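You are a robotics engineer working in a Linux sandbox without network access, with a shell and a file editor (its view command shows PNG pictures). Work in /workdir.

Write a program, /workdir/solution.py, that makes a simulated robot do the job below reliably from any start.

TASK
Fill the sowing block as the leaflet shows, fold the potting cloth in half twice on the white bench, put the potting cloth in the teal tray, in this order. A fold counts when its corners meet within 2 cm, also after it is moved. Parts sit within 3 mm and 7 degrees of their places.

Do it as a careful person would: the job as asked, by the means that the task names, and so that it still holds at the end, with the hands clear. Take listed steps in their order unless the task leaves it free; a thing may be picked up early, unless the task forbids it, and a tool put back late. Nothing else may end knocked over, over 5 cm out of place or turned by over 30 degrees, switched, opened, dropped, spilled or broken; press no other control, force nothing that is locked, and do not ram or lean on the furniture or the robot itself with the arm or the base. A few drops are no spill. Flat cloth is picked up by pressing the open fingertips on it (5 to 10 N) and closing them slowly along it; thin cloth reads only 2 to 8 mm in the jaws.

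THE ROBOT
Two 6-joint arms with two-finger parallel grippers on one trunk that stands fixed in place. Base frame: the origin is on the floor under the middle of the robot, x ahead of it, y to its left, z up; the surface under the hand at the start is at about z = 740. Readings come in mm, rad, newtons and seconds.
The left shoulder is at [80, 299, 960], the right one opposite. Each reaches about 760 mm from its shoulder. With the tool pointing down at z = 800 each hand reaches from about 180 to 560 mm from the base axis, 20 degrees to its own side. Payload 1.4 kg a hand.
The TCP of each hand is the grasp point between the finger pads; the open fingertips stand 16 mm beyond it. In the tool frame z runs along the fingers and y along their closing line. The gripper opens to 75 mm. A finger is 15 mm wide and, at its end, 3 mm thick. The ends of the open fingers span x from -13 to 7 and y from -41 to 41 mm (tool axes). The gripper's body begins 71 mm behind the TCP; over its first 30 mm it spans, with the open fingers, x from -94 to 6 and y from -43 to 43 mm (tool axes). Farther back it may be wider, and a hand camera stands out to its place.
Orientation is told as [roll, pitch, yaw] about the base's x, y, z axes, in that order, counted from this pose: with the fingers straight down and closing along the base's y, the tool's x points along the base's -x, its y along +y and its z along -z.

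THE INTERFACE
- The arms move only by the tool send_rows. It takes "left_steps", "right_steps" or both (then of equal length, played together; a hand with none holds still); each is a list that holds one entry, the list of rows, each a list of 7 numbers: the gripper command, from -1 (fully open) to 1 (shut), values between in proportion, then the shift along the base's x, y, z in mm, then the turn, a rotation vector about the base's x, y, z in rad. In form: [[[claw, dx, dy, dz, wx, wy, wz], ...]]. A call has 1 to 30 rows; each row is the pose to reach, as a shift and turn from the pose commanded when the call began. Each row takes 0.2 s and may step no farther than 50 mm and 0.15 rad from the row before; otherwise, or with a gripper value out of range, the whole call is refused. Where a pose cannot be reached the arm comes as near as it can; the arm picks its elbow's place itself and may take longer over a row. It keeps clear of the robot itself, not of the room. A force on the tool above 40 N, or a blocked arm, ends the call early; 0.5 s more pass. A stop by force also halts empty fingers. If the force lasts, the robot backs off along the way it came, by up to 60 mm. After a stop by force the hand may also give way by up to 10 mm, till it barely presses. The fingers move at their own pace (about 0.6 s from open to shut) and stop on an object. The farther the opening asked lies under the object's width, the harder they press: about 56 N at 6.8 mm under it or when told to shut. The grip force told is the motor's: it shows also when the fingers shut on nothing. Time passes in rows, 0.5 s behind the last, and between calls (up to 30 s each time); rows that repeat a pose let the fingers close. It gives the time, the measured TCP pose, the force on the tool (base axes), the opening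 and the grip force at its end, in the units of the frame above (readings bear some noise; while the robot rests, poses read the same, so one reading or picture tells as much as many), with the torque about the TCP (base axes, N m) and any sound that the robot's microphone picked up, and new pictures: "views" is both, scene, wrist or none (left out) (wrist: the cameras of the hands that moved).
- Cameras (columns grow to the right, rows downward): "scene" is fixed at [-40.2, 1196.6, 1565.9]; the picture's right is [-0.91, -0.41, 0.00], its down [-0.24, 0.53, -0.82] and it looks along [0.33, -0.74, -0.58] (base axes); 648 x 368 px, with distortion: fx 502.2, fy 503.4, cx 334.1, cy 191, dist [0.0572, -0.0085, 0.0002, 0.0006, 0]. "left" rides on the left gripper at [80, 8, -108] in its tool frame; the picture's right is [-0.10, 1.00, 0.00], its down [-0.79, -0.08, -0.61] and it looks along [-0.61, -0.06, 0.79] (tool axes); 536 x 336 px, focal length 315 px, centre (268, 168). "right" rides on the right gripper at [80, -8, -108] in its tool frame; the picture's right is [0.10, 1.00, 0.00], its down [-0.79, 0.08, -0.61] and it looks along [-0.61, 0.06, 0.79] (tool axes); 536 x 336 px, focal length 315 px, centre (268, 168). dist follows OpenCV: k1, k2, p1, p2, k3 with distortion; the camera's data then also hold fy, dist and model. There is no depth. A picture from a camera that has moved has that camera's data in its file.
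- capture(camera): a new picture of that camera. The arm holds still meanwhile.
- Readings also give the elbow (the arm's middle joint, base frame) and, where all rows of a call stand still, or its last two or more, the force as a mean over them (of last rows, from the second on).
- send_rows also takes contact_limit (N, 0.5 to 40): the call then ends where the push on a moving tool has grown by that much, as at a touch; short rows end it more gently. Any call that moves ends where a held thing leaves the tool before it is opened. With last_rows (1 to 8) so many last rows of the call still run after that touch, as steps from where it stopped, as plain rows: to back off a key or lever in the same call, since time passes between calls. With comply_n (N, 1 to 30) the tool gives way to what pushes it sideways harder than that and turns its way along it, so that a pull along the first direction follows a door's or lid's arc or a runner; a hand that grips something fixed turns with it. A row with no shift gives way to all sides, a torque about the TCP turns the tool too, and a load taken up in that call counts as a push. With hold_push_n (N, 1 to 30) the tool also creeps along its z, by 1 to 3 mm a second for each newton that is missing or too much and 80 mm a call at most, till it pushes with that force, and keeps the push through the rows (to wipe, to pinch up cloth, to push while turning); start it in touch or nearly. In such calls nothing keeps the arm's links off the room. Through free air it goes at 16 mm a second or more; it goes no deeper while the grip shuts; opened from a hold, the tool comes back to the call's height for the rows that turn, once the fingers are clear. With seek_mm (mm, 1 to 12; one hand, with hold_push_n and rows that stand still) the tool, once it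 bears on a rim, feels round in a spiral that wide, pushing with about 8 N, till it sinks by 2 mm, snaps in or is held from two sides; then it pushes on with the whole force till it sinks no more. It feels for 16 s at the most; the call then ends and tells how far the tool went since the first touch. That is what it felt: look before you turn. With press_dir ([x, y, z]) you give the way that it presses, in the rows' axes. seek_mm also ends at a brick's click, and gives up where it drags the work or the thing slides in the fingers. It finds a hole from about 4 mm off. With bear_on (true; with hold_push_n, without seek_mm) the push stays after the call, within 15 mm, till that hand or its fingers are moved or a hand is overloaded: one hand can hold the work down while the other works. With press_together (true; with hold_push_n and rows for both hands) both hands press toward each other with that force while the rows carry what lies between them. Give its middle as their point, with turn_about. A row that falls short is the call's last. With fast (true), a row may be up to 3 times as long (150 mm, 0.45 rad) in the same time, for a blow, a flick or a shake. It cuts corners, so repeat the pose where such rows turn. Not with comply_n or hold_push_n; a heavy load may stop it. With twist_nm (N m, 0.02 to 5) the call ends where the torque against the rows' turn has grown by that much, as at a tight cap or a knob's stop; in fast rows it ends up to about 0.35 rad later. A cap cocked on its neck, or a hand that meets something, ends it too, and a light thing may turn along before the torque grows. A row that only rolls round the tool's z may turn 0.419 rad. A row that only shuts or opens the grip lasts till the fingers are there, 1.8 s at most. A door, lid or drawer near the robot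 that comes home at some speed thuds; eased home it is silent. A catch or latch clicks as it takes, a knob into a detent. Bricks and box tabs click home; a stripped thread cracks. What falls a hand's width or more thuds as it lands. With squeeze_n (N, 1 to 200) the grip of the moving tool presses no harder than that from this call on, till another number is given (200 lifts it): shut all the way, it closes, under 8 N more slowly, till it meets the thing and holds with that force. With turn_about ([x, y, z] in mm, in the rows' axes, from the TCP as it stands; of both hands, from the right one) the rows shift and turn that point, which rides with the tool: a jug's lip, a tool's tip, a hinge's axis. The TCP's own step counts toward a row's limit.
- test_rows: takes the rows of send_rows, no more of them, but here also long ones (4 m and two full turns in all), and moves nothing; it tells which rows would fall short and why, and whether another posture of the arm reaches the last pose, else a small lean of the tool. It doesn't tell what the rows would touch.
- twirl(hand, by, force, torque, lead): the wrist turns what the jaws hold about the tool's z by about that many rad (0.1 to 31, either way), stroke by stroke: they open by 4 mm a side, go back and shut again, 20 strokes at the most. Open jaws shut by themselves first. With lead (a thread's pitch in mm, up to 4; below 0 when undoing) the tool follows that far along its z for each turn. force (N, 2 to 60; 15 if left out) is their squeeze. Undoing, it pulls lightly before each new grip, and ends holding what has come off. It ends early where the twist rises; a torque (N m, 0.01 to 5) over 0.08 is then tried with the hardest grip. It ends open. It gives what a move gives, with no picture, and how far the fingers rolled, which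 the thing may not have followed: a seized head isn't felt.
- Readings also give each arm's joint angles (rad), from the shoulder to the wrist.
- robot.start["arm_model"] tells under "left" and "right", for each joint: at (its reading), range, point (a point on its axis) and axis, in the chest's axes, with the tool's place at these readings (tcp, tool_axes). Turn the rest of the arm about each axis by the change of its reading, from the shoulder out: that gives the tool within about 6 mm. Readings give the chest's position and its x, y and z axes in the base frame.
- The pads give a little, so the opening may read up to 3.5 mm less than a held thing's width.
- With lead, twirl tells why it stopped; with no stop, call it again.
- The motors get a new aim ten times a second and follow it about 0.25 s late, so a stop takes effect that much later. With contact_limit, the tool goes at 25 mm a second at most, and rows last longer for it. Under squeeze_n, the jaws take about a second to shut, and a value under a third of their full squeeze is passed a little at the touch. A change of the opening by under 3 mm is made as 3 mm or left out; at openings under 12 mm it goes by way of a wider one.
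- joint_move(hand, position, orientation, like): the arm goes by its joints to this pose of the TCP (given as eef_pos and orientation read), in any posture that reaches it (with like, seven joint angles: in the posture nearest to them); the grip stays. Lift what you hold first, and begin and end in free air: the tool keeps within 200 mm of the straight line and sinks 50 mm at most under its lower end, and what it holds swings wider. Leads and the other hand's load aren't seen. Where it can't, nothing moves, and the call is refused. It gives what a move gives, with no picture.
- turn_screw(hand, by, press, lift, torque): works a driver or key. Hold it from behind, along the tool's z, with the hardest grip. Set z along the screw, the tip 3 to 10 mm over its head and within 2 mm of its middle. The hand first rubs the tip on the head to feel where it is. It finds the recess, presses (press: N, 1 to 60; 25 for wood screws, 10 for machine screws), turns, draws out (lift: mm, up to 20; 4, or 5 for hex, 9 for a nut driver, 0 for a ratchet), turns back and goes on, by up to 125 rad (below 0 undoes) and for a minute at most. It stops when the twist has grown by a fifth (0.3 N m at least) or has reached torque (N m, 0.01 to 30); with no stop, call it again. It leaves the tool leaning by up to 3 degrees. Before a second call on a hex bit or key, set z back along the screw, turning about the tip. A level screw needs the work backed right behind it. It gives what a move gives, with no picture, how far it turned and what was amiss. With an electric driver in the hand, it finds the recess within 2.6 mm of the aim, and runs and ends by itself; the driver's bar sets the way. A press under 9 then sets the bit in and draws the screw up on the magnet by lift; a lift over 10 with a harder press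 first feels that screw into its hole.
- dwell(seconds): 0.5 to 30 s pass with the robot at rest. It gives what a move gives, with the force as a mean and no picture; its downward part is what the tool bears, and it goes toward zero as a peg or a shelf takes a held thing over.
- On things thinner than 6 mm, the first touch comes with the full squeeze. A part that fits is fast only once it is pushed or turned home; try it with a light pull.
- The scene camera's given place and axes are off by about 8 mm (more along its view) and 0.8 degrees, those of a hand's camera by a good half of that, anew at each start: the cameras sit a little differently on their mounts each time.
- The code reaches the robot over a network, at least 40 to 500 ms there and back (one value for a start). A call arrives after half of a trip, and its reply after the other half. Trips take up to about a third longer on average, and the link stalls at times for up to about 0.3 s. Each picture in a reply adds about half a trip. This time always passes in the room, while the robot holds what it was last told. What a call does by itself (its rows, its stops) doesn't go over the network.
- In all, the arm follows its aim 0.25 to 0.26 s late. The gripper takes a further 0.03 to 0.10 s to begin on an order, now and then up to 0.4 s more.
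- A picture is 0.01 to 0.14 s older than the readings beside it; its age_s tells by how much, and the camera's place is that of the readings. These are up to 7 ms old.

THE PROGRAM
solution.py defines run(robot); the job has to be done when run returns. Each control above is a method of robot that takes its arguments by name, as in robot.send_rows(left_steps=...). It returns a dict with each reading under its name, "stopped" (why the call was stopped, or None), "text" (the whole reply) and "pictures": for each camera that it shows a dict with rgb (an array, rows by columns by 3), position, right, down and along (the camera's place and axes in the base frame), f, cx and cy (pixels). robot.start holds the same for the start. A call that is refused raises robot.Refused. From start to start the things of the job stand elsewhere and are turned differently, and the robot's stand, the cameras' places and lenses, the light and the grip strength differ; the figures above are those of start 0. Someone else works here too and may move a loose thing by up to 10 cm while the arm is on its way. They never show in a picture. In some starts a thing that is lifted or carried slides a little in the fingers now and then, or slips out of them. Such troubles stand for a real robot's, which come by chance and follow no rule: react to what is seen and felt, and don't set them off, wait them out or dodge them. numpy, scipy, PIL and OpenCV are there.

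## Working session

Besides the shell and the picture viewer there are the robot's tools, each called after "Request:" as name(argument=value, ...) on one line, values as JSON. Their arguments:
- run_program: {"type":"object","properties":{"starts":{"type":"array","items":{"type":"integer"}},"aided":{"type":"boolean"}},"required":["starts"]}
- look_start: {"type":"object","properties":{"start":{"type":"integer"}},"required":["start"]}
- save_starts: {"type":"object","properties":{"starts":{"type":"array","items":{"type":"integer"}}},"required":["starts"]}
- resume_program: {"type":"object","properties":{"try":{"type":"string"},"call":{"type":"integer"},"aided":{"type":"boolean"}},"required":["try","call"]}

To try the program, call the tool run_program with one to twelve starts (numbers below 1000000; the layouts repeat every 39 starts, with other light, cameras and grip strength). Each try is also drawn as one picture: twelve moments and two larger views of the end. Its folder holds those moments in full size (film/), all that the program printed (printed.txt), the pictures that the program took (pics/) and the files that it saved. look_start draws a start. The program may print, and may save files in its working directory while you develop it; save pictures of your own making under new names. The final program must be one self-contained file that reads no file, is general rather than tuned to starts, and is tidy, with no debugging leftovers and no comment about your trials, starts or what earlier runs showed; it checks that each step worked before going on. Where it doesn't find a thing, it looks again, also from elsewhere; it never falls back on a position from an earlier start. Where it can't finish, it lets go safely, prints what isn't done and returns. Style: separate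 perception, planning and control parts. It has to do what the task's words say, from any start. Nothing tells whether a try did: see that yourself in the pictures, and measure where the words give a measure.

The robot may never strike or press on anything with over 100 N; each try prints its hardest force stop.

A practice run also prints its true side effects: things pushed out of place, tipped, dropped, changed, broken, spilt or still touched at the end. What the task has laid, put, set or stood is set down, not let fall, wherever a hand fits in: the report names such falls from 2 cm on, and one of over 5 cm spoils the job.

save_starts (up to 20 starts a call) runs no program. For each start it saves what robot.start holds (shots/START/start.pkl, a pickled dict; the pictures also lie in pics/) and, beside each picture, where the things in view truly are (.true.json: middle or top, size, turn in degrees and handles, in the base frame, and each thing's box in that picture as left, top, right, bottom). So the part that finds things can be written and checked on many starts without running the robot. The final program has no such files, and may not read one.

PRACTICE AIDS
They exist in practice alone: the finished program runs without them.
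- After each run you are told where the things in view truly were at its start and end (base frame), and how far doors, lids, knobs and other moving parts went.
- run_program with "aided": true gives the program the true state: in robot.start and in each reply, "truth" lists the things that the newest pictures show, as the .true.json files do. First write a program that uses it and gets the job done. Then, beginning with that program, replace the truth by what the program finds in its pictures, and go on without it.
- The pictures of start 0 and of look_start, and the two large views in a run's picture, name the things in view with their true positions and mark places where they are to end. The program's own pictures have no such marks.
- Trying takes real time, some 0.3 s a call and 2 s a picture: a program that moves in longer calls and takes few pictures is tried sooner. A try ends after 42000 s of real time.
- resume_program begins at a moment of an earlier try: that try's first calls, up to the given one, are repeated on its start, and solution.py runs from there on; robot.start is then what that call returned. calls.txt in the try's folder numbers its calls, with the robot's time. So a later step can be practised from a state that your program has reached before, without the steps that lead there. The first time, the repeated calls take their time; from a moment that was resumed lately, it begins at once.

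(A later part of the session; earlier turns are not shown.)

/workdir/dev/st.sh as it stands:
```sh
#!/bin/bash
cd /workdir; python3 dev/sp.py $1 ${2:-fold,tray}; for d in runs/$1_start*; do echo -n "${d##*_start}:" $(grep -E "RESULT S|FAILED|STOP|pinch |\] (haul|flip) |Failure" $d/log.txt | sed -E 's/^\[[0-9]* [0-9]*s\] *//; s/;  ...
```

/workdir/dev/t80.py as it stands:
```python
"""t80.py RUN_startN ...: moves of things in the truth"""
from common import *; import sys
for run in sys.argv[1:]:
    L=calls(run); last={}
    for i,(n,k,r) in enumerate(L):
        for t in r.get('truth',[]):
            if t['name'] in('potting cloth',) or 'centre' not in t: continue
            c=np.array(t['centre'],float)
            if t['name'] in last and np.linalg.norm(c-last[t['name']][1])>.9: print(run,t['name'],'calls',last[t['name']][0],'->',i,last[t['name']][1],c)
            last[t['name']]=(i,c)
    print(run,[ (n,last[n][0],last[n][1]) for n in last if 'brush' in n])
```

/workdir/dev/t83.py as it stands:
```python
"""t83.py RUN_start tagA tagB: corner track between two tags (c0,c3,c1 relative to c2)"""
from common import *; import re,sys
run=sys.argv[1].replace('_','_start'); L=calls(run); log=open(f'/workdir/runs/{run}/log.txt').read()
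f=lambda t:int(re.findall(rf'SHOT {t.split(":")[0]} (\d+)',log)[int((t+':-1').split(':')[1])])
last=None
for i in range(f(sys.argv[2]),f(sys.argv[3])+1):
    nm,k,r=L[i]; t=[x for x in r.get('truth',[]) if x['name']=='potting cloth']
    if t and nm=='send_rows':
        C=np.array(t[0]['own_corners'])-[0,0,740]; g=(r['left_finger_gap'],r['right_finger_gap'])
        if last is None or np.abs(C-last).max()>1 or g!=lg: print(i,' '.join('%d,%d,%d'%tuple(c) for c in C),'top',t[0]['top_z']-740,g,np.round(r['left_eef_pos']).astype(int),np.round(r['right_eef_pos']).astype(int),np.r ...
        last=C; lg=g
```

Request:
run_program(starts=[2,11,12,13,16,23,55,94,133,172,211,250], aided=true)

```text
start 2: the program ran to its end; ended at 404 s after 263 calls; force stops 0; side effects: none; picture: runs/082_start2/film.png
truly, at the start (base frame, mm): sowing block middle [602.0, 335.0, 754.0], turned -88.0 degrees; red seed tube middle [461.0, 261.0, 769.0], turned 18.0 degrees; yellow seed tube middle [381.0, 247.0, 769.0], turned -112.0 degrees; blue seed tube middle [480.0, 395.0, 769.0], turned -179.0 degrees; green seed tube middle [518.0, 515.0, 769.0], turned -113.0 degrees; purple seed tube middle [424.0, 319.0, 769.0], turned -180.0 degrees; soil tamper middle [424.0, 428.0, 775.0], turned -5.0 degrees; dust blower middle [399.0, 518.0, 782.0], turned 89.0 degrees; leaf brush middle [368.0, 426.0, 781.0], turned -34.0 degrees; dropper bottle middle [464.0, 210.0, 780.0], turned 21.0 degrees; seedling dibber middle [325.0, 114.0, 784.0], turned -52.0 degrees; potting cloth middle [538.0, 19.0, 741.0], its own corners [[355.0, 180.0, 742.0], [369.0, -144.0, 741.0], [712.0, -135.0, 741.0], [698.0, 189.0, 741.0]], 100% lying open; white bench top [648.0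, 50.0, 740.0], turned -90.0 degrees; teal tray top [562.0, -343.0, 744.0], turned -69.0 degrees
truly, at the end (base frame, mm): sowing block middle [602.0, 335.0, 754.0], turned -88.0 degrees; red seed tube middle [461.0, 261.0, 769.0], turned 18.0 degrees; yellow seed tube middle [381.0, 247.0, 769.0], turned -112.0 degrees; blue seed tube middle [480.0, 395.0, 769.0], turned -179.0 degrees; green seed tube middle [518.0, 515.0, 769.0], turned -113.0 degrees; purple seed tube middle [424.0, 319.0, 769.0], turned -180.0 degrees; soil tamper middle [424.0, 428.0, 775.0], turned -5.0 degrees; dust blower middle [399.0, 518.0, 782.0], turned 89.0 degrees; leaf brush middle [368.0, 426.0, 781.0], turned -34.0 degrees; dropper bottle middle [464.0, 210.0, 780.0], turned 21.0 degrees; seedling dibber middle [188.0, 147.0, 58.0], turned -48.0 degrees; potting cloth middle [558.0, -339.0, 749.0], its own corners [[452.0, -303.0, 759.0], [457.0, -306.0, 745.0], [453.0, -304.0, 747.0], [460.0, -296.0, 757.0]], 27% lying open; white bench top [648.0, 50.0, 740.0], turned -90.0 degrees; teal tray top [562.0, -343.0, 744.0], turned -69.0 degrees; teal tray middle [562.0, -343.0, 752.0], turned -69.0 degrees

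start 11: the program ran to its end; ended at 478 s after 262 calls; force stops 0; side effects: none; picture: runs/082_start11/film.png
truly, at the start (base frame, mm): sowing block middle [598.0, 337.0, 754.0], turned -72.0 degrees; red seed tube middle [437.0, 446.0, 769.0], turned 99.0 degrees; yellow seed tube middle [401.0, 359.0, 769.0], turned -3.0 degrees; blue seed tube middle [552.0, 142.0, 769.0], turned 13.0 degrees; green seed tube middle [464.0, 218.0, 769.0], turned -7.0 degrees; purple seed tube middle [344.0, 147.0, 769.0], turned 26.0 degrees; soil tamper middle [332.0, 318.0, 775.0], turned -93.0 degrees; dust blower middle [287.0, 375.0, 782.0], turned 103.0 degrees; leaf brush middle [390.0, 304.0, 781.0], turned -36.0 degrees; dropper bottle middle [473.0, 120.0, 780.0], turned 164.0 degrees; seedling dibber middle [300.0, 211.0, 784.0], turned 17.0 degrees; potting cloth middle [457.0, -96.0, 741.0], its own corners [[272.0, 62.0, 742.0], [291.0, -261.0, 741.0], [634.0, -247.0, 741.0], [614.0, 76.0, 741.0]], 100% lying open; white bench top [598.0, -50.0, 740.0], turned -90.0 degrees; teal tray top [582.0, -432.0, 744.0], turned -78.0 degrees
truly, at the end (base frame, mm): sowing block middle [598.0, 337.0, 754.0], turned -72.0 degrees; red seed tube middle [437.0, 446.0, 769.0], turned 99.0 degrees; yellow seed tube middle [401.0, 359.0, 769.0], turned -3.0 degrees; blue seed tube middle [552.0, 142.0, 769.0], turned 13.0 degrees; soil tamper middle [332.0, 318.0, 775.0], turned -93.0 degrees; leaf brush middle [390.0, 304.0, 781.0], turned -36.0 degrees; dropper bottle middle [473.0, 120.0, 780.0], turned 164.0 degrees; seedling dibber middle [300.0, 211.0, 784.0], turned 17.0 degrees; potting cloth middle [583.0, -437.0, 749.0], its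 own corners [[490.0, -373.0, 759.0], [496.0, -379.0, 745.0], [493.0, -374.0, 747.0], [495.0, -368.0, 750.0]], 26% lying open; white bench top [598.0, -50.0, 740.0], turned -90.0 degrees; teal tray top [582.0, -432.0, 744.0], turned -78.0 degrees; teal tray middle [582.0, -432.0, 752.0], turned -78.0 degrees; potted olive haworthia middle [863.0, -485.0, 787.0], turned -88.0 degrees; potted blunt-leaved haworthia middle [878.0, -390.0, 778.0], turned -95.0 degrees; black point tile middle [301.0, 856.0, 766.0], turned -90.0 degrees; potted sparse haworthia middle [878.0, -580.0, 782.0], turned -81.0 degrees

start 12: the program ran to its end; ended at 460 s after 292 calls; force stops 0; side effects: sow green on the floor; picture: runs/082_start12/film.png
truly, at the start (base frame, mm): sowing block middle [676.0, 299.0, 754.0], turned -73.0 degrees; red seed tube middle [481.0, 439.0, 769.0], turned 110.0 degrees; yellow seed tube middle [379.0, 232.0, 769.0], turned 161.0 degrees; blue seed tube middle [474.0, 162.0, 769.0], turned 109.0 degrees; green seed tube middle [332.0, 110.0, 769.0], turned 102.0 degrees; purple seed tube middle [336.0, 291.0, 769.0], turned 71.0 degrees; soil tamper middle [529.0, 166.0, 775.0], turned 84.0 degrees; dust blower middle [478.0, 251.0, 782.0], turned -126.0 degrees; leaf brush middle [537.0, 346.0, 781.0], turned -121.0 degrees; dropper bottle middle [431.0, 111.0, 780.0], turned -172.0 degrees; seedling dibber middle [367.0, 346.0, 784.0], turned 129.0 degrees; potting cloth middle [532.0, -103.0, 741.0], its own corners [[341.0, 47.0, 742.0], [373.0, -275.0, 741.0], [714.0, -247.0, 741.0], [682.0, 75.0, 741.0]], 100% lying open; white bench top [648.0, -50.0, 740.0], turned -90.0 degrees; teal tray top [624.0, -404.0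, 744.0], turned -89.0 degrees
truly, at the end (base frame, mm): sowing block middle [676.0, 299.0, 754.0], turned -73.0 degrees; red seed tube middle [481.0, 439.0, 769.0], turned 110.0 degrees; blue seed tube middle [474.0, 162.0, 769.0], turned 109.0 degrees; purple seed tube middle [336.0, 291.0, 769.0], turned 71.0 degrees; soil tamper middle [529.0, 166.0, 775.0], turned 84.0 degrees; dust blower middle [478.0, 251.0, 782.0], turned -126.0 degrees; leaf brush middle [537.0, 346.0, 781.0], turned -121.0 degrees; seedling dibber middle [367.0, 346.0, 784.0], turned 129.0 degrees; potting cloth middle [628.0, -409.0, 749.0], its own corners [[549.0, -330.0, 759.0], [554.0, -333.0, 745.0], [553.0, -328.0, 747.0], [555.0, -322.0, 753.0]], 27% lying open; white bench top [648.0, -50.0, 740.0], turned -90.0 degrees; teal tray top [624.0, -404.0, 744.0], turned -89.0 degrees; teal tray middle [624.0, -404.0, 752.0], turned -89.0 degrees; potted blunt-leaved haworthia middle [928.0, -390.0, 778.0], turned -95.0 degrees; potted olive haworthia middle [913.0, -485.0, 787.0], turned -88.0 degrees; black point tile middle [351.0, 856.0, 766.0], turned -90.0 degrees

start 13: the program ran to its end; ended at 570 s after 291 calls; force stops 0; side effects: none; picture: runs/082_start13/film.png
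truly, at the start (base frame, mm): sowing block middle [623.0, 280.0, 754.0], turned -88.0 degrees; red seed tube middle [672.0, 474.0, 769.0], turned 107.0 degrees; yellow seed tube middle [474.0, 239.0, 769.0], turned 177.0 degrees; blue seed tube middle [526.0, 207.0, 769.0], turned 41.0 degrees; green seed tube middle [496.0, 316.0, 769.0], turned -158.0 degrees; purple seed tube middle [453.0, 480.0, 769.0], turned 36.0 degrees; soil tamper middle [341.0, 192.0, 775.0], turned -159.0 degrees; dust blower middle [434.0, 379.0, 782.0], turned -24.0 degrees; leaf brush middle [400.0, 163.0, 781.0], turned -118.0 degrees; dropper bottle middle [465.0, 160.0, 780.0], turned 138.0 degrees; seedling dibber middle [386.0, 468.0, 784.0], turned -163.0 degrees; potting cloth middle [562.0, -51.0, 741.0], its own corners [[371.0, 99.0, 742.0], [403.0, -223.0, 741.0], [744.0, -195.0, 741.0], [712.0, 127.0, 741.0]], 100% lying open; white bench top [648.0, 0.0, 740.0], turned -90.0 degrees; teal tray top [611.0, -352.0, 744.0], turned -95.0 degrees
truly, at the end (base frame, mm): sowing block middle [623.0, 280.0, 754.0], turned -88.0 degrees; red seed tube middle [672.0, 474.0, 769.0], turned 107.0 degrees; yellow seed tube middle [474.0, 239.0, 769.0], turned 177.0 degrees; blue seed tube middle [526.0, 207.0, 769.0], turned 41.0 degrees; green seed tube middle [496.0, 316.0, 769.0], turned -158.0 degrees; purple seed tube middle [453.0, 480.0, 769.0], turned 36.0 degrees; soil tamper middle [341.0, 192.0, 775.0], turned -159.0 degrees; dust blower middle [434.0, 379.0, 782.0], turned -24.0 degrees; leaf brush middle [430.0, 204.0, 754.0], turned 114.0 degrees; dropper bottle middle [465.0, 160.0, 780.0], turned 138.0 degrees; seedling dibber middle [386.0, 468.0, 784.0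], turned -163.0 degrees; potting cloth middle [610.0, -347.0, 749.0], its own corners [[529.0, -267.0, 758.0], [537.0, -270.0, 745.0], [534.0, -266.0, 747.0], [534.0, -265.0, 757.0]], 27% lying open; white bench top [648.0, 0.0, 740.0], turned -90.0 degrees; teal tray top [611.0, -352.0, 744.0], turned -95.0 degrees; teal tray middle [611.0, -352.0, 752.0], turned -95.0 degrees; potted blunt-leaved haworthia middle [928.0, -340.0, 778.0], turned -95.0 degrees

start 16: the program ran to its end; ended at 521 s after 325 calls; force stops 0; side effects: none; picture: runs/082_start16/film.png
truly, at the start (base frame, mm): sowing block middle [499.0, 247.0, 754.0], turned -96.0 degrees; red seed tube middle [197.0, 170.0, 769.0], turned -68.0 degrees; yellow seed tube middle [308.0, 392.0, 769.0], turned 50.0 degrees; blue seed tube middle [356.0, 390.0, 769.0], turned -172.0 degrees; green seed tube middle [210.0, 452.0, 769.0], turned -107.0 degrees; purple seed tube middle [184.0, 294.0, 769.0], turned -54.0 degrees; soil tamper middle [307.0, 143.0, 775.0], turned 129.0 degrees; dust blower middle [359.0, 301.0, 782.0], turned -43.0 degrees; leaf brush middle [221.0, 356.0, 781.0], turned 102.0 degrees; dropper bottle middle [277.0, 293.0, 780.0], turned -9.0 degrees; seedling dibber middle [312.0, 219.0, 784.0], turned -116.0 degrees; potting cloth middle [379.0, -95.0, 741.0], its own corners [[187.0, 54.0, 742.0], [221.0, -268.0, 741.0], [562.0, -238.0, 741.0], [528.0, 84.0, 741.0]], 100% lying open; white bench top [498.0, -50.0, 740.0], turned -90.0 degrees; teal tray top [497.0, -458.0, 744.0], turned -101.0 degrees
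truly, at the end (base frame, mm): sowing block middle [499.0, 247.0, 754.0], turned -96.0 degrees; red seed tube middle [197.0, 170.0, 769.0], turned -68.0 degrees; yellow seed tube middle [308.0, 392.0, 769.0], turned 50.0 degrees; blue seed tube middle [356.0, 390.0, 769.0], turned -172.0 degrees; green seed tube middle [210.0, 452.0, 769.0], turned -107.0 degrees; purple seed tube middle [184.0, 294.0, 769.0], turned -54.0 degrees; soil tamper middle [307.0, 143.0, 775.0], turned 129.0 degrees; dust blower middle [359.0, 301.0, 782.0], turned -43.0 degrees; leaf brush middle [221.0, 356.0, 781.0], turned 102.0 degrees; dropper bottle middle [277.0, 293.0, 780.0], turned -9.0 degrees; seedling dibber middle [312.0, 219.0, 784.0], turned -116.0 degrees; potting cloth middle [492.0, -459.0, 749.0], its own corners [[418.0, -375.0, 760.0], [419.0, -382.0, 745.0], [416.0, -377.0, 747.0], [425.0, -373.0, 756.0]], 26% lying open; white bench top [498.0, -50.0, 740.0], turned -90.0 degrees; teal tray top [497.0, -458.0, 744.0], turned -101.0 degrees; teal tray middle [497.0, -458.0, 752.0], turned -101.0 degrees; potted blunt-leaved haworthia middle [778.0, -390.0, 778.0], turned -95.0 degrees

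start 23: the program ran to its end; ended at 512 s after 309 calls; force stops 0; side effects: none; picture: runs/082_start23/film.png
truly, at the start (base frame, mm): sowing block middle [634.0, 317.0, 754.0], turned -136.0 degrees; red seed tube middle [496.0, 102.0, 769.0], turned 103.0 degrees; yellow seed tube middle [463.0, 477.0, 769.0], turned 175.0 degrees; blue seed tube middle [445.0, 114.0, 769.0], turned -31.0 degrees; green seed tube middle [361.0, 245.0, 769.0], turned -168.0 degrees; purple seed tube middle [336.0, 317.0, 769.0], turned -143.0 degrees; soil tamper middle [465.0, 384.0, 775.0], turned 179.0 degrees; dust blower middle [400.0, 183.0, 782.0], turned -84.0 degrees; leaf brush middle [358.0, 111.0, 781.0], turned 102.0 degrees; dropper bottle middle [421.0, 236.0, 780.0], turned -96.0 degrees; seedling dibber middle [405.0, 337.0, 784.0], turned 12.0 degrees; potting cloth middle [574.0, -100.0, 741.0], its own corners [[385.0, 53.0, 742.0], [412.0, -269.0, 741.0], [754.0, -246.0, 741.0], [727.0, 76.0, 741.0]], 100% lying open; white bench top [648.0, -50.0, 740.0], turned -90.0 degrees; teal tray top [640.0, -447.0, 744.0], turned -96.0 degrees
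truly, at the end (base frame, mm): sowing block middle [634.0, 317.0, 754.0], turned -136.0 degrees; red seed tube middle [497.0, 102.0, 769.0], turned 103.0 degrees; yellow seed tube middle [463.0, 477.0, 769.0], turned 175.0 degrees; soil tamper middle [465.0, 384.0, 775.0], turned 179.0 degrees; leaf brush middle [150.0, 113.0, 59.0], turned 87.0 degrees; dropper bottle middle [421.0, 236.0, 780.0], turned -96.0 degrees; seedling dibber middle [405.0, 337.0, 784.0], turned 12.0 degrees; potting cloth middle [644.0, -447.0, 749.0], its own corners [[580.0, -354.0, 759.0], [585.0, -360.0, 745.0], [585.0, -354.0, 747.0], [586.0, -350.0, 749.0]], 27% lying open; white bench top [648.0, -50.0, 740.0], turned -90.0 degrees; teal tray top [640.0, -447.0, 744.0], turned -96.0 degrees; teal tray middle [640.0, -447.0, 752.0], turned -96.0 degrees; potted blunt-leaved haworthia middle [928.0, -390.0, 778.0], turned -95.0 degrees; potted olive haworthia middle [913.0, -485.0, 787.0], turned -88.0 degrees; black point tile middle [351.0, 856.0, 766.0], turned -90.0 degrees; potted sparse haworthia middle [928.0, -580.0, 782.0], turned -81.0 degrees

start 55: the program ran to its end; ended at 832 s after 529 calls; force stops 0; side effects: none; picture: runs/082_start55/film.png
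truly, at the start (base frame, mm): sowing block middle [499.0, 247.0, 754.0], turned -96.0 degrees; red seed tube middle [197.0, 170.0, 769.0], turned -68.0 degrees; yellow seed tube middle [308.0, 392.0, 769.0], turned 50.0 degrees; blue seed tube middle [356.0, 390.0, 769.0], turned -172.0 degrees; green seed tube middle [210.0, 452.0, 769.0], turned -107.0 degrees; purple seed tube middle [184.0, 294.0, 769.0], turned -54.0 degrees; soil tamper middle [307.0, 143.0, 775.0], turned 129.0 degrees; dust blower middle [359.0, 301.0, 782.0], turned -43.0 degrees; leaf brush middle [221.0, 356.0, 781.0], turned 102.0 degrees; dropper bottle middle [277.0, 293.0, 780.0], turned -9.0 degrees; seedling dibber middle [312.0, 219.0, 784.0], turned -116.0 degrees; potting cloth middle [379.0, -95.0, 741.0], its own corners [[187.0, 54.0, 742.0], [221.0, -268.0, 741.0], [562.0, -238.0, 741.0], [528.0, 84.0, 741.0]], 100% lying open; white bench top [498.0, -50.0, 740.0], turned -90.0 degrees; sowing leaflet middle [720.0, 210.0, 873.0], turned -87.0 degrees
truly, at the end (base frame, mm): sowing block middle [499.0, 247.0, 754.0], turned -96.0 degrees; yellow seed tube middle [308.0, 392.0, 769.0], turned 50.0 degrees; blue seed tube middle [356.0, 390.0, 769.0], turned -172.0 degrees; green seed tube middle [210.0, 452.0, 769.0], turned -107.0 degrees; purple seed tube middle [184.0, 294.0, 769.0], turned -54.0 degrees; soil tamper middle [307.0, 143.0, 775.0], turned 129.0 degrees; dust blower middle [359.0, 301.0, 782.0], turned -43.0 degrees; leaf brush middle [221.0, 356.0, 781.0], turned 102.0 degrees; dropper bottle middle [277.0, 293.0, 780.0], turned -9.0 degrees; seedling dibber middle [312.0, 219.0, 784.0], turned -116.0 degrees; potting cloth middle [535.0, -194.0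, 746.0], its own corners [[559.0, -286.0, 741.0], [466.0, -103.0, 741.0], [464.0, -98.0, 743.0], [464.0, -94.0, 749.0]], 28% lying open; white bench top [498.0, -50.0, 740.0], turned -90.0 degrees; teal tray top [497.0, -458.0, 744.0], turned -101.0 degrees; teal tray middle [497.0, -458.0, 752.0], turned -101.0 degrees; potted blunt-leaved haworthia middle [778.0, -390.0, 778.0], turned -95.0 degrees; potted olive haworthia middle [763.0, -485.0, 787.0], turned -88.0 degrees

start 94: the program ran to its end; ended at 527 s after 331 calls; force stops 0; side effects: none; picture: runs/082_start94/film.png
truly, at the start (base frame, mm): sowing block middle [499.0, 247.0, 754.0], turned -96.0 degrees; red seed tube middle [197.0, 170.0, 769.0], turned -68.0 degrees; yellow seed tube middle [308.0, 392.0, 769.0], turned 50.0 degrees; blue seed tube middle [356.0, 390.0, 769.0], turned -172.0 degrees; green seed tube middle [210.0, 452.0, 769.0], turned -107.0 degrees; purple seed tube middle [184.0, 294.0, 769.0], turned -54.0 degrees; soil tamper middle [307.0, 143.0, 775.0], turned 129.0 degrees; dust blower middle [359.0, 301.0, 782.0], turned -43.0 degrees; leaf brush middle [221.0, 356.0, 781.0], turned 102.0 degrees; dropper bottle middle [277.0, 293.0, 780.0], turned -9.0 degrees; seedling dibber middle [312.0, 219.0, 784.0], turned -116.0 degrees; potting cloth middle [379.0, -95.0, 741.0], its own corners [[187.0, 54.0, 742.0], [221.0, -268.0, 741.0], [562.0, -238.0, 741.0], [528.0, 84.0, 741.0]], 100% lying open; white bench top [498.0, -50.0, 740.0], turned -90.0 degrees
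truly, at the end (base frame, mm): sowing block middle [499.0, 247.0, 754.0], turned -96.0 degrees; red seed tube middle [197.0, 170.0, 769.0], turned -68.0 degrees; yellow seed tube middle [308.0, 392.0, 769.0], turned 50.0 degrees; blue seed tube middle [356.0, 390.0, 769.0], turned -172.0 degrees; green seed tube middle [210.0, 452.0, 769.0], turned -107.0 degrees; purple seed tube middle [184.0, 294.0, 769.0], turned -54.0 degrees; soil tamper middle [307.0, 143.0, 775.0], turned 129.0 degrees; dust blower middle [359.0, 301.0, 782.0], turned -43.0 degrees; leaf brush middle [221.0, 356.0, 781.0], turned 102.0 degrees; dropper bottle middle [277.0, 293.0, 780.0], turned -9.0 degrees; seedling dibber middle [312.0, 219.0, 784.0], turned -116.0 degrees; potting cloth middle [495.0, -459.0, 749.0], its own corners [[416.0, -375.0, 760.0], [429.0, -378.0, 745.0], [427.0, -373.0, 746.0], [423.0, -374.0, 758.0]], 26% lying open; white bench top [498.0, -50.0, 740.0], turned -90.0 degrees; teal tray top [497.0, -458.0, 744.0], turned -101.0 degrees; teal tray middle [497.0, -458.0, 752.0], turned -101.0 degrees; potted olive haworthia middle [763.0, -485.0, 787.0], turned -88.0 degrees

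start 133: the program ran to its end; ended at 578 s after 300 calls; force stops 0; side effects: none; picture: runs/082_start133/film.png
truly, at the start (base frame, mm): sowing block middle [499.0, 247.0, 754.0], turned -96.0 degrees; red seed tube middle [197.0, 170.0, 769.0], turned -68.0 degrees; yellow seed tube middle [308.0, 392.0, 769.0], turned 50.0 degrees; blue seed tube middle [356.0, 390.0, 769.0], turned -172.0 degrees; green seed tube middle [210.0, 452.0, 769.0], turned -107.0 degrees; purple seed tube middle [184.0, 294.0, 769.0], turned -54.0 degrees; soil tamper middle [307.0, 143.0, 775.0], turned 129.0 degrees; dust blower middle [359.0, 301.0, 782.0], turned -43.0 degrees; leaf brush middle [221.0, 356.0, 781.0], turned 102.0 degrees; dropper bottle middle [277.0, 293.0, 780.0], turned -9.0 degrees; seedling dibber middle [312.0, 219.0, 784.0], turned -116.0 degrees; potting cloth middle [379.0, -95.0, 741.0], its own corners [[187.0, 54.0, 742.0], [221.0, -268.0, 741.0], [562.0, -238.0, 741.0], [528.0, 84.0, 741.0]], 100% lying open; white bench top [498.0, -50.0, 740.0], turned -90.0 degrees; teal tray top [497.0, -458.0, 744.0], turned -101.0 degrees
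truly, at the end (base frame, mm): sowing block middle [499.0, 247.0, 754.0], turned -96.0 degrees; yellow seed tube middle [308.0, 392.0, 769.0], turned 50.0 degrees; blue seed tube middle [356.0, 390.0, 769.0], turned -172.0 degrees; green seed tube middle [210.0, 452.0, 769.0], turned -107.0 degrees; purple seed tube middle [184.0, 294.0, 769.0], turned -54.0 degrees; soil tamper middle [307.0, 143.0, 775.0], turned 129.0 degrees; dust blower middle [359.0, 301.0, 782.0], turned -43.0 degrees; leaf brush middle [221.0, 356.0, 781.0], turned 102.0 degrees; dropper bottle middle [277.0, 293.0, 780.0], turned -9.0 degrees; seedling dibber middle [312.0, 219.0, 784.0], turned -116.0 degrees; potting cloth middle [488.0, -451.0, 749.0], its own corners [[407.0, -374.0, 756.0], [415.0, -372.0, 745.0], [414.0, -369.0, 747.0], [416.0, -367.0, 751.0]], 26% lying open; teal tray top [497.0, -458.0, 744.0], turned -101.0 degrees; teal tray middle [497.0, -458.0, 752.0], turned -101.0 degrees; potted blunt-leaved haworthia middle [778.0, -390.0, 778.0], turned -95.0 degrees; potted olive haworthia middle [763.0, -485.0, 787.0], turned -88.0 degrees; potted sparse haworthia middle [778.0, -580.0, 782.0], turned -81.0 degrees

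start 172: the program ran to its end; ended at 951 s after 540 calls; force stops 0; side effects: none; picture: runs/082_start172/film.png
truly, at the start (base frame, mm): sowing block middle [499.0, 247.0, 754.0], turned -96.0 degrees; red seed tube middle [197.0, 170.0, 769.0], turned -68.0 degrees; yellow seed tube middle [308.0, 392.0, 769.0], turned 50.0 degrees; blue seed tube middle [356.0, 390.0, 769.0], turned -172.0 degrees; green seed tube middle [210.0, 452.0, 769.0], turned -107.0 degrees; purple seed tube middle [184.0, 294.0, 769.0], turned -54.0 degrees; soil tamper middle [307.0, 143.0, 775.0], turned 129.0 degrees; dust blower middle [359.0, 301.0, 782.0], turned -43.0 degrees; leaf brush middle [221.0, 356.0, 781.0], turned 102.0 degrees; dropper bottle middle [277.0, 293.0, 780.0], turned -9.0 degrees; seedling dibber middle [312.0, 219.0, 784.0], turned -116.0 degrees; potting cloth middle [379.0, -95.0, 741.0], its own corners [[187.0, 54.0, 742.0], [221.0, -268.0, 741.0], [562.0, -238.0, 741.0], [528.0, 84.0, 741.0]], 100% lying open; white bench top [498.0, -50.0, 740.0], turned -90.0 degrees; sowing leaflet middle [720.0, 210.0, 873.0], turned -87.0 degrees
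truly, at the end (base frame, mm): sowing block middle [499.0, 247.0, 754.0], turned -96.0 degrees; red seed tube middle [197.0, 170.0, 769.0], turned -68.0 degrees; yellow seed tube middle [308.0, 392.0, 769.0], turned 50.0 degrees; blue seed tube middle [356.0, 390.0, 769.0], turned -172.0 degrees; green seed tube middle [210.0, 452.0, 769.0], turned -107.0 degrees; purple seed tube middle [184.0, 294.0, 769.0], turned -54.0 degrees; soil tamper middle [307.0, 143.0, 775.0], turned 129.0 degrees; dust blower middle [359.0, 301.0, 782.0], turned -43.0 degrees; leaf brush middle [221.0, 356.0, 781.0], turned 102.0 degrees; dropper bottle middle [277.0, 293.0, 780.0], turned -9.0 degrees; seedling dibber middle [312.0, 219.0, 784.0], turned -116.0 degrees; potting cloth middle [496.0, -450.0, 748.0], its own corners [[405.0, -394.0, 755.0], [447.0, -358.0, 745.0], [419.0, -366.0, 745.0], [428.0, -362.0, 761.0]], 29% lying open; white bench top [498.0, -50.0, 740.0], turned -90.0 degrees; teal tray top [497.0, -458.0, 744.0], turned -101.0 degrees; teal tray middle [497.0, -458.0, 752.0], turned -101.0 degrees; potted olive haworthia middle [763.0, -485.0, 787.0], turned -88.0 degrees

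start 211: the program ran to its end; ended at 469 s after 299 calls; force stops 0; side effects: none; picture: runs/082_start211/film.png
truly, at the start (base frame, mm): sowing block middle [499.0, 247.0, 754.0], turned -96.0 degrees; red seed tube middle [197.0, 170.0, 769.0], turned -68.0 degrees; yellow seed tube middle [308.0, 392.0, 769.0], turned 50.0 degrees; blue seed tube middle [356.0, 390.0, 769.0], turned -172.0 degrees; green seed tube middle [210.0, 452.0, 769.0], turned -107.0 degrees; purple seed tube middle [184.0, 294.0, 769.0], turned -54.0 degrees; soil tamper middle [307.0, 143.0, 775.0], turned 129.0 degrees; dust blower middle [359.0, 301.0, 782.0], turned -43.0 degrees; leaf brush middle [221.0, 356.0, 781.0], turned 102.0 degrees; dropper bottle middle [277.0, 293.0, 780.0], turned -9.0 degrees; seedling dibber middle [312.0, 219.0, 784.0], turned -116.0 degrees; potting cloth middle [379.0, -95.0, 741.0], its own corners [[187.0, 54.0, 742.0], [221.0, -268.0, 741.0], [562.0, -238.0, 741.0], [528.0, 84.0, 741.0]], 100% lying open; white bench top [498.0, -50.0, 740.0], turned -90.0 degrees
truly, at the end (base frame, mm): sowing block middle [499.0, 247.0, 754.0], turned -96.0 degrees; yellow seed tube middle [308.0, 392.0, 769.0], turned 50.0 degrees; blue seed tube middle [356.0, 390.0, 769.0], turned -172.0 degrees; green seed tube middle [210.0, 452.0, 769.0], turned -107.0 degrees; purple seed tube middle [184.0, 294.0, 769.0], turned -54.0 degrees; dust blower middle [359.0, 301.0, 782.0], turned -43.0 degrees; leaf brush middle [221.0, 356.0, 781.0], turned 102.0 degrees; dropper bottle middle [277.0, 293.0, 780.0], turned -9.0 degrees; seedling dibber middle [312.0, 219.0, 784.0], turned -116.0 degrees; potting cloth middle [488.0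, -457.0, 749.0], its own corners [[410.0, -376.0, 760.0], [416.0, -379.0, 745.0], [414.0, -375.0, 747.0], [414.0, -370.0, 753.0]], 27% lying open; white bench top [498.0, -50.0, 740.0], turned -90.0 degrees; teal tray top [497.0, -458.0, 744.0], turned -101.0 degrees; teal tray middle [497.0, -458.0, 752.0], turned -101.0 degrees; potted blunt-leaved haworthia middle [778.0, -390.0, 778.0], turned -95.0 degrees; potted olive haworthia middle [763.0, -485.0, 787.0], turned -88.0 degrees; potted sparse haworthia middle [778.0, -580.0, 782.0], turned -81.0 degrees

start 250: the program ran to its end; ended at 553 s after 353 calls; force stops 0; side effects: none; picture: runs/082_start250/film.png
truly, at the start (base frame, mm): sowing block middle [499.0, 247.0, 754.0], turned -96.0 degrees; red seed tube middle [197.0, 170.0, 769.0], turned -68.0 degrees; yellow seed tube middle [308.0, 392.0, 769.0], turned 50.0 degrees; blue seed tube middle [356.0, 390.0, 769.0], turned -172.0 degrees; green seed tube middle [210.0, 452.0, 769.0], turned -107.0 degrees; purple seed tube middle [184.0, 294.0, 769.0], turned -54.0 degrees; soil tamper middle [307.0, 143.0, 775.0], turned 129.0 degrees; dust blower middle [359.0, 301.0, 782.0], turned -43.0 degrees; leaf brush middle [221.0, 356.0, 781.0], turned 102.0 degrees; dropper bottle middle [277.0, 293.0, 780.0], turned -9.0 degrees; seedling dibber middle [312.0, 219.0, 784.0], turned -116.0 degrees; potting cloth middle [379.0, -95.0, 741.0], its own corners [[187.0, 54.0, 742.0], [221.0, -268.0, 741.0], [562.0, -238.0, 741.0], [528.0, 84.0, 741.0]], 100% lying open; white bench top [498.0, -50.0, 740.0], turned -90.0 degrees; sowing leaflet middle [720.0, 210.0, 873.0], turned -87.0 degrees
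truly, at the end (base frame, mm): sowing block middle [499.0, 247.0, 754.0], turned -96.0 degrees; red seed tube middle [197.0, 170.0, 769.0], turned -68.0 degrees; yellow seed tube middle [308.0, 392.0, 769.0], turned 50.0 degrees; blue seed tube middle [356.0, 390.0, 769.0], turned -172.0 degrees; green seed tube middle [210.0, 452.0, 769.0], turned -107.0 degrees; purple seed tube middle [184.0, 294.0, 769.0], turned -54.0 degrees; soil tamper middle [307.0, 143.0, 775.0], turned 129.0 degrees; dust blower middle [359.0, 301.0, 782.0], turned -43.0 degrees; leaf brush middle [221.0, 356.0, 781.0], turned 102.0 degrees; dropper bottle middle [277.0, 293.0, 780.0], turned -9.0 degrees; seedling dibber middle [312.0, 219.0, 784.0], turned -116.0 degrees; potting cloth middle [489.0, -460.0, 749.0], its own corners [[410.0, -377.0, 751.0], [416.0, -384.0, 745.0], [414.0, -378.0, 747.0], [415.0, -371.0, 750.0]], 27% lying open; teal tray top [497.0, -458.0, 744.0], turned -101.0 degrees; teal tray middle [497.0, -458.0, 752.0], turned -101.0 degrees; potted olive haworthia middle [763.0, -485.0, 787.0], turned -88.0 degrees; potted blunt-leaved haworthia middle [778.0, -390.0, 778.0], turned -95.0 degrees
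```

```bash
cd /workdir/dev; ./st.sh 082 fold,tray,patted; for s in 2 12 13 23; do echo == $s; python3 t80.py 082_start$s | grep -v -i cloth | head -3 | cut -c1-200; grep -E "SHOT" ../runs/082_start$s/log.txt | awk '{printf "%s:%s ",$4,$5}'; echo; done
```

```text
2    g3.9/2.6 | fold 15/11 -1,-4,11 3,-10,10 -1,-4,-2 | G2.9 | tray 16/11 0,1,13 5,-10,10 -2,-3,-2 | patted 16/11 -1,1,12 7,8,10 4,-2,-2
11   g3.1/4.7 | fold 14/9 2,-1,11 5,-3,2 -4,-3,-2 | G2.6 | tray 18/11 0,3,14 6,-2,3 -5,-2,-2 | patted 16/11 -3,1,12 2,6,3 3,-5,-2
12   g3.0/3.4 | fold 15/10 -2,2,12 5,-2,6 -5,-3,-2 | G3.6 | tray 18/11 -3,3,15 6,0,6 -5,-2,-2 | patted 15/11 -4,-2,12 2,6,6 1,-5,-2
13   g7.1/4.7 | fold 14/6 -6,2,11 -1,-2,11 -4,-4,-2 | G2.8 | tray 16/7 -2,5,12 1,0,11 -4,-2,-2 | patted 16/9 -5,-1,11 0,1,10 3,-4,-2
16   g3.2/3.2 | fold 17/11 2,-6,13 4,-9,9 -4,-3,-2 | G2.7 | tray 17/11 2,-4,14 5,-9,9 -4,-4,-2 | patted 17/11 2,2,13 9,4,9 3,-5,-2
23   g3.2/4.3 | fold 14/9 -5,1,12 3,-2,2 -6,-2,-2 | G2.9 | tray 17/10 -4,5,14 4,1,2 -6,-1,-2 | patted 16/10 -5,0,12 1,4,2 0,-6,-2
55   g10.0/2.2 | G0.0 | G0.0 | G0.0 | G0.0 | G0.0 | G0.0 | G0.0
94   g4.2/4.8 | fold 19/12 -7,7,14 -3,3,13 -3,-5,-1 | G2.6 | tray 20/12 -4,9,15 -1,3,13 -5,-3,-1 | patted 20/13 -11,-2,14 -4,-1,12 2,-5,-1
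133  g8.5/4.5 | fold 14/13 -11,3,9 1,-4,5 -3,-1,-2 | G1.8 | tray 16/11 -7,5,12 1,-2,4 -4,-2,-2 | patted 14/11 -7,-5,9 2,2,4 1,-3,-2
172  g3.8/3.0 | fold 32/30 -6,-3,12 7,-9,16 13,-26,0 | G0.0 | G0.0 | G0.0 | G0.0 | G0.0 | G0.8 | tray 34/32 -6,-1,12 6,-8,16 13,-27,0 | G1.9 | tray 56/55 -29,10,10 5,-8,16 11,-27,0
211  g2.9/3.1 | fold 16/7 -2,0,14 4,-1,6 -2,-3,-2 | G2.7 | tray 18/8 -3,5,14 4,0,6 -4,-2,-2 | patted 16/9 -4,-1,13 0,5,6 2,-4,-2
250  g3.2/2.5 | fold 15/14 2,1,4 8,-2,3 -6,-2,-2 | G0.7 | tray 14/13 3,2,4 8,-1,3 -6,-2,-2 | G3.5 | tray 14/13 1,3,5 7,1,3 -6,-3,-2 | patted 14/13 -4,1,4 1,7,3 2,-6,-2
11: p[2.9 2.6] S7 S8 flip0.5 p[8.8 4.9] p[3.1 4.9] haul1.0 ; 12: p[2.9 2.2] S6 S6 flip0.3 p[6.5 8.8] p[3.0 3.5] haul0.7 ; 13: p[2.9 2.5] S6 S6 flip0.3 p[9.0 6.7] p[8.1 4.9] p[8.5 4.9] haul0.9 ; 133: p[2.8 2.5] S7 S6 flip0.3 p[6.8 4.5] p[9.0 4.5] p[9.5 4.5] haul2.2 haul1.3 ; 16: p[2.7 2.4] S6 S7 flip0.4 p[8.9 3.2] p[3.5 3.2] haul1.7 haul1.5 haul1.5 ; 172: p[2.7 2.7] S7 S6 flip0.4 p[4.2 3.4] haul1.9 haul1.3 haul0.9 haul1.1 haul1.2 haul1.1 haul1.1 haul0.7 RESULT FAILED File "solution.py" line 2611 in put_away raise Failure(complaint) <run_path>.Failure: the cloth does not get into the tray ; 2: p[2.6 2.6] S7 S6 flip0.3 p[6.0 3.1] haul1.0 ; 211: p[2.7 2.5] S7 S6 flip0.4 p[9.2 8.8] p[2.9 6.4] p[2.9 3.1] haul2.5 haul0.7 ; 23: p[2.9 2.2] S6 S8 flip0.3 p[4.0 4.7] haul0.7 ; 250: p[2.8 2.5] S7 S7 flip0.4 p[3.7 2.5] haul1.6 haul1.5 lostr haul1.1 ; 55: p[2.8 2.2] S6 S6 flip0.4 p[10.2 2.2] p[10.2 2.2] p[10.0 2.2] haul2.3 haul1.2 haul1.2 haul0.7 haul0.8 haul0.8 haul0.9 haul0.7 RESULT FAILED File "solution.py" line 2611 in put_away raise Failure(complaint) <run_path>.Failure: the cloth does not get into the tray ; 94: p[2.6 2.6] S7 S7 flip0.4 p[7.0 5.1] p[7.4 5.1] p[4.5 5.1] haul2.4 haul1.7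 haul1.5 ; 
== 2
082_start2 seedling dibber calls 57 -> 58 [325. 114. 784.] [188. 147.  58.]
082_start2 [('leaf brush', 263, array([368., 426., 781.]))]
start:39 fold:72 slid:94 press:109 pinched:116 in:126 in:135 laid:140 under:147 fold:163 slid:195 beak:212 gripped:218 in:224 tray:239 patted:263 
== 12
082_start12 dropper bottle calls 58 -> 59 [431. 111. 780.] [370. 150. 755.]
082_start12 dropper bottle calls 59 -> 60 [370. 150. 755.] [397. 207. 754.]
082_start12 green seed tube calls 44 -> 68 [332. 110. 769.] [375.  81.  12.]
start:39 fold:100 slid:125 press:139 pinched:148 in:158 in:167 laid:172 under:179 fold:195 slid:228 beak:245 gripped:251 in:257 tray:272 patted:292 
== 13
082_start13 leaf brush calls 130 -> 131 [400. 163. 781.] [401. 163. 782.]
082_start13 leaf brush calls 131 -> 132 [401. 163. 782.] [400. 163. 782.]
082_start13 leaf brush calls 136 -> 137 [400. 163. 782.] [407. 164. 783.]
start:39 slid:60 fold:95 slid:117 press:134 pinched:147 in:157 in:166 laid:171 under:178 fold:194 slid:225 beak:243 gripped:249 in:255 tray:270 patted:291 
== 23
082_start23 red seed tube calls 79 -> 80 [496. 102. 769.] [497. 102. 769.]
082_start23 blue seed tube calls 79 -> 80 [445. 114. 769.] [412. 141. 752.]
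082_start23 leaf brush calls 79 -> 80 [358. 111. 781.] [150. 113.  59.]
start:39 slid:60 fold:121 slid:144 press:158 pinched:165 in:175 in:184 laid:189 under:196 fold:212 slid:243 beak:260 gripped:266 in:272 tray:287 patted:309 
```

```bash
cd /workdir/dev; for s in 55 172; do echo == $s; grep -E "SHOT|OFFS|RESULT|far end| end " ../runs/082_start$s/log.txt | head -32 | tail -26 | cut -c1-150| sed -E 's/^\[([0-9]*) [0-9]*s\]/\1/'; done; python3 t83.py 082_2 start fold:0 | cut -c1-120 | tail -5;  python3 t83.py 067_2 start fold:0 | cut -c1-120 | tail -5
```

```text
== 55
76 OFFS S -1 0 8 1 -2 | 8 5 1 0 0 | 1 -3 -1 0 8 | 4 2 0 0 1
100 SHOT slid 100 329,-58,1 645,-124,1 651,-122,2 334,-61,3 top 17 g 24.8 0.0
100 RESULT S slid 6 at 477 -170 80 | 85,166 75,-157 78,-162 83,160
100 OFFS S -4 -2 7 3 0 | 5 2 -1 -1 -2 | 3 -3 -2 0 8 | 5 1 -1 -1 0
117 SHOT press 115 329,-59,1 645,-124,1 651,-122,2 335,-61,3 top 24 g 47.5 43.8
130 SHOT pinched 128 334,-72,1 640,-129,1 645,-128,2 361,-67,32 top 40 g 10.0 2.2
136   far end [ 2. -1. -2. -1.  2.  7.  8.  9.  9.  9.  8.  7.  7. 10. 13.]
136 end [444.6 -78.   -0.9] [  9. -21.  33.   3. -32.  15.]
140 SHOT in 138 179,-182,1 441,-78,1 447,-75,3 317,-60,121 top 125 g 10.0 2.2
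145   far end [ 0.  0. -1. -0.  1. -1.  0. -0. -1. -1. -2.  0.  1. -1. -3.]
145 end [445.3 -75.8  -1.6] [  8. -21.  33.   3. -32.  16.]
149 SHOT in 147 232,-201,1 441,-78,1 447,-75,3 379,-79,81 top 85 g 10.0 2.2
154 SHOT laid 152 257,-194,1 441,-78,1 447,-76,3 414,-77,27 top 47 g 10.0 2.0
161 SHOT under 159 273,-197,7 440,-77,0 446,-75,1 449,-74,3 top 47 g 29.8 30.2
175 SHOT fold 175 272,-199,7 441,-77,1 446,-75,3 450,-74,9 top 46 g 29.8 0.0
175 RESULT P fold 218 at 363 -152 -6 | -86,-55 70,83 75,85 79,86
175 OFFS P 8 4 -1 -1 1 | 2 1 0 2 1 | -1 6 3 6 -8 | -9 3 3 6 4
206 SHOT slid 206 555,-296,1 446,-116,1 444,-110,3 444,-107,9 top 45 g 29.8 0.0
206 RESULT P slid 219 at 513 -200 80 | -87,-58 71,81 76,84 79,85
206 OFFS P 6 4 -1 -1 0 | 2 1 0 1 2 | -3 6 3 6 -12 | -17 3 3 5 3
236 SHOT slid 236 574,-289,1 465,-105,1 463,-99,3 463,-96,9 top 40 g 29.8 0.0
236 RESULT P slid 223 at 531 -190 79 | -88,-62 70,82 76,85 79,85
236 OFFS P 6 3 0 -1 1 | 2 1 0 1 3 | -1 7 4 9 -10 | -13 3 3 4 3
256 SHOT beak 254 574,-289,1 465,-105,1 463,-99,3 463,-96,9 top 40 g 29.8 42.0
262 SHOT gripped 260 573,-288,1 465,-104,1 463,-99,3 463,-95,9 top 37 g 29.8 0.0
265 SHOT setback 265 568,-289,1 465,-104,1 463,-99,3 463,-95,9 top 40 g 29.8 0.0
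== 172
74 OFFS S -2 -1 7 0 -2 | 6 4 1 0 -1 | 1 -3 -3 -1 8 | 3 1 0 0 1
98 SHOT slid 98 327,-42,1 639,-120,1 645,-119,3 331,-46,3 top 17 g 24.7 0.0
98 RESULT S slid 6 at 470 -161 77 | 85,165 77,-156 79,-162 82,160
98 OFFS S -5 -4 6 2 -1 | 4 2 0 -1 -2 | 1 -4 -2 -1 9 | 5 2 0 0 -2
113 SHOT press 111 329,-43,1 639,-120,1 645,-119,3 332,-47,3 top 18 g 48.3 44.1
120 SHOT pinched 118 361,-57,20 631,-129,1 622,-100,1 360,-59,24 top 47 g 3.8 3.0
126   far end [ 8.  0. -4. -2.  1. -3. 22. 22. 22. 22.  1.  2.  2.  2.  3.]
126 end [433.2 -59.7  -8.3] [  6. -20.  32.   1. -30.  17.]
130 SHOT in 128 311,-42,106 436,-69,1 427,-41,1 312,-45,110 top 132 g 3.8 3.0
135   far end [ 1. -1. -0.  5. -2. -2.  2. nan nan nan nan -2.  0.  1. nan]
135 end [430.5 -49.7  -6.2] [  6. -20.  32.   1. -30.  17.]
139 SHOT in 137 365,-54,65 436,-69,1 427,-41,1 366,-56,69 top 91 g 3.8 3.0
144 SHOT laid 142 396,-50,13 436,-69,1 428,-41,1 397,-52,17 top 36 g 3.8 3.0
151 SHOT under 149 422,-44,2 435,-69,1 426,-41,0 433,-51,13 top 23 g 29.6 30.0
165 SHOT fold 165 421,-43,13 435,-69,1 427,-41,1 432,-51,17 top 23 g 29.6 0.0
165 RESULT P fold 32 at 344 -121 -10 | 63,89 81,66 68,92 75,83
165 OFFS P -1 -2 -3 -1 -3 | 2 5 5 7 10 | -3 -1 -2 -1 -4 | 6 7 4 2 4
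197 SHOT slid 197 431,-125,13 458,-110,1 430,-119,1 439,-114,17 top 23 g 29.6 0.0
197 RESULT P slid 33 at 510 -203 81 | 64,90 83,66 70,92 76,84
197 OFFS P -2 -3 -4 -2 -4 | 1 8 6 8 7 | -2 -2 -3 -3 -5 | 3 7 4 2 3
227 SHOT slid 227 447,-115,12 475,-102,1 446,-109,1 456,-105,17 top 23 g 29.6 0.0
227 RESULT P slid 33 at 522 -196 78 | 64,90 82,66 69,92 75,84
227 OFFS P -2 -2 -4 -1 -5 | 1 6 5 7 9 | -3 -2 -2 -2 -5 | 6 6 3 2 4
247 SHOT beak 245 447,-115,12 475,-102,1 446,-109,1 456,-105,17 top 23 g 29.6 40.7
253 SHOT gripped 251 446,-115,13 475,-101,1 446,-108,1 456,-104,17 top 23 g 29.6 0.0
256 SHOT setback 256 447,-114,13 475,-101,1 447,-108,1 456,-104,17 top 23 g 29.6 0.0
56 519,147,35 525,-177,37 531,-182,37 537,140,39 top 206.0 (2.6, 2.6) [523 114 952] [ 529 -148  951] [-2.  2. -0.] [-1. 
57 509,143,38 515,-180,33 519,-185,33 536,137,42 top 205.0 (2.6, 2.6) [522 107 955] [ 528 -154  948] [-0. -1. -1.] [2. 0
58 463,141,1 466,-183,1 469,-188,3 460,136,3 top 26.0 (2.6, 2.6) [297 100 770] [ 311 -149  774] [-0.  0.  1.] [ 0. -0.  
59 462,141,1 466,-183,1 469,-188,3 460,136,3 top 17.0 (24.7, 25.5) [297 100 770] [ 310 -149  773] [1. 0. 0.] [ 0. -0.  1
62 462,141,1 465,-183,1 469,-188,3 460,136,3 top 17.0 (24.7, 0.0) [270 519 980] [ 379 -163  940] [ 0. -0. -1.] [-2. -2. 
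58 530,144,34 522,-180,39 528,-184,40 549,133,41 top 209.0 (2.1, 2.3) [525 104 953] [ 530 -148  954] [-0.  1. -1.] [-5. 
59 528,139,33 521,-185,36 526,-189,36 549,128,40 top 206.0 (2.1, 2.3) [525  98 952] [ 530 -155  951] [-4.  1. -2.] [4. 2
60 466,139,1 469,-184,1 471,-189,3 461,133,5 top 27.0 (2.1, 2.3) [300  90 772] [ 313 -150  774] [1. 0. 2.] [ 1. -0.  1.]
61 466,139,1 469,-184,1 471,-189,3 461,133,5 top 18.0 (25.2, 25.5) [301  90 772] [ 312 -151  773] [-1.  0.  1.] [-0. -0.
64 466,139,1 469,-184,1 471,-189,3 461,133,5 top 18.0 (25.2, 0.0) [269 521 979] [ 379 -163  940] [-1. -1.  0.] [1. 2. 1.
```

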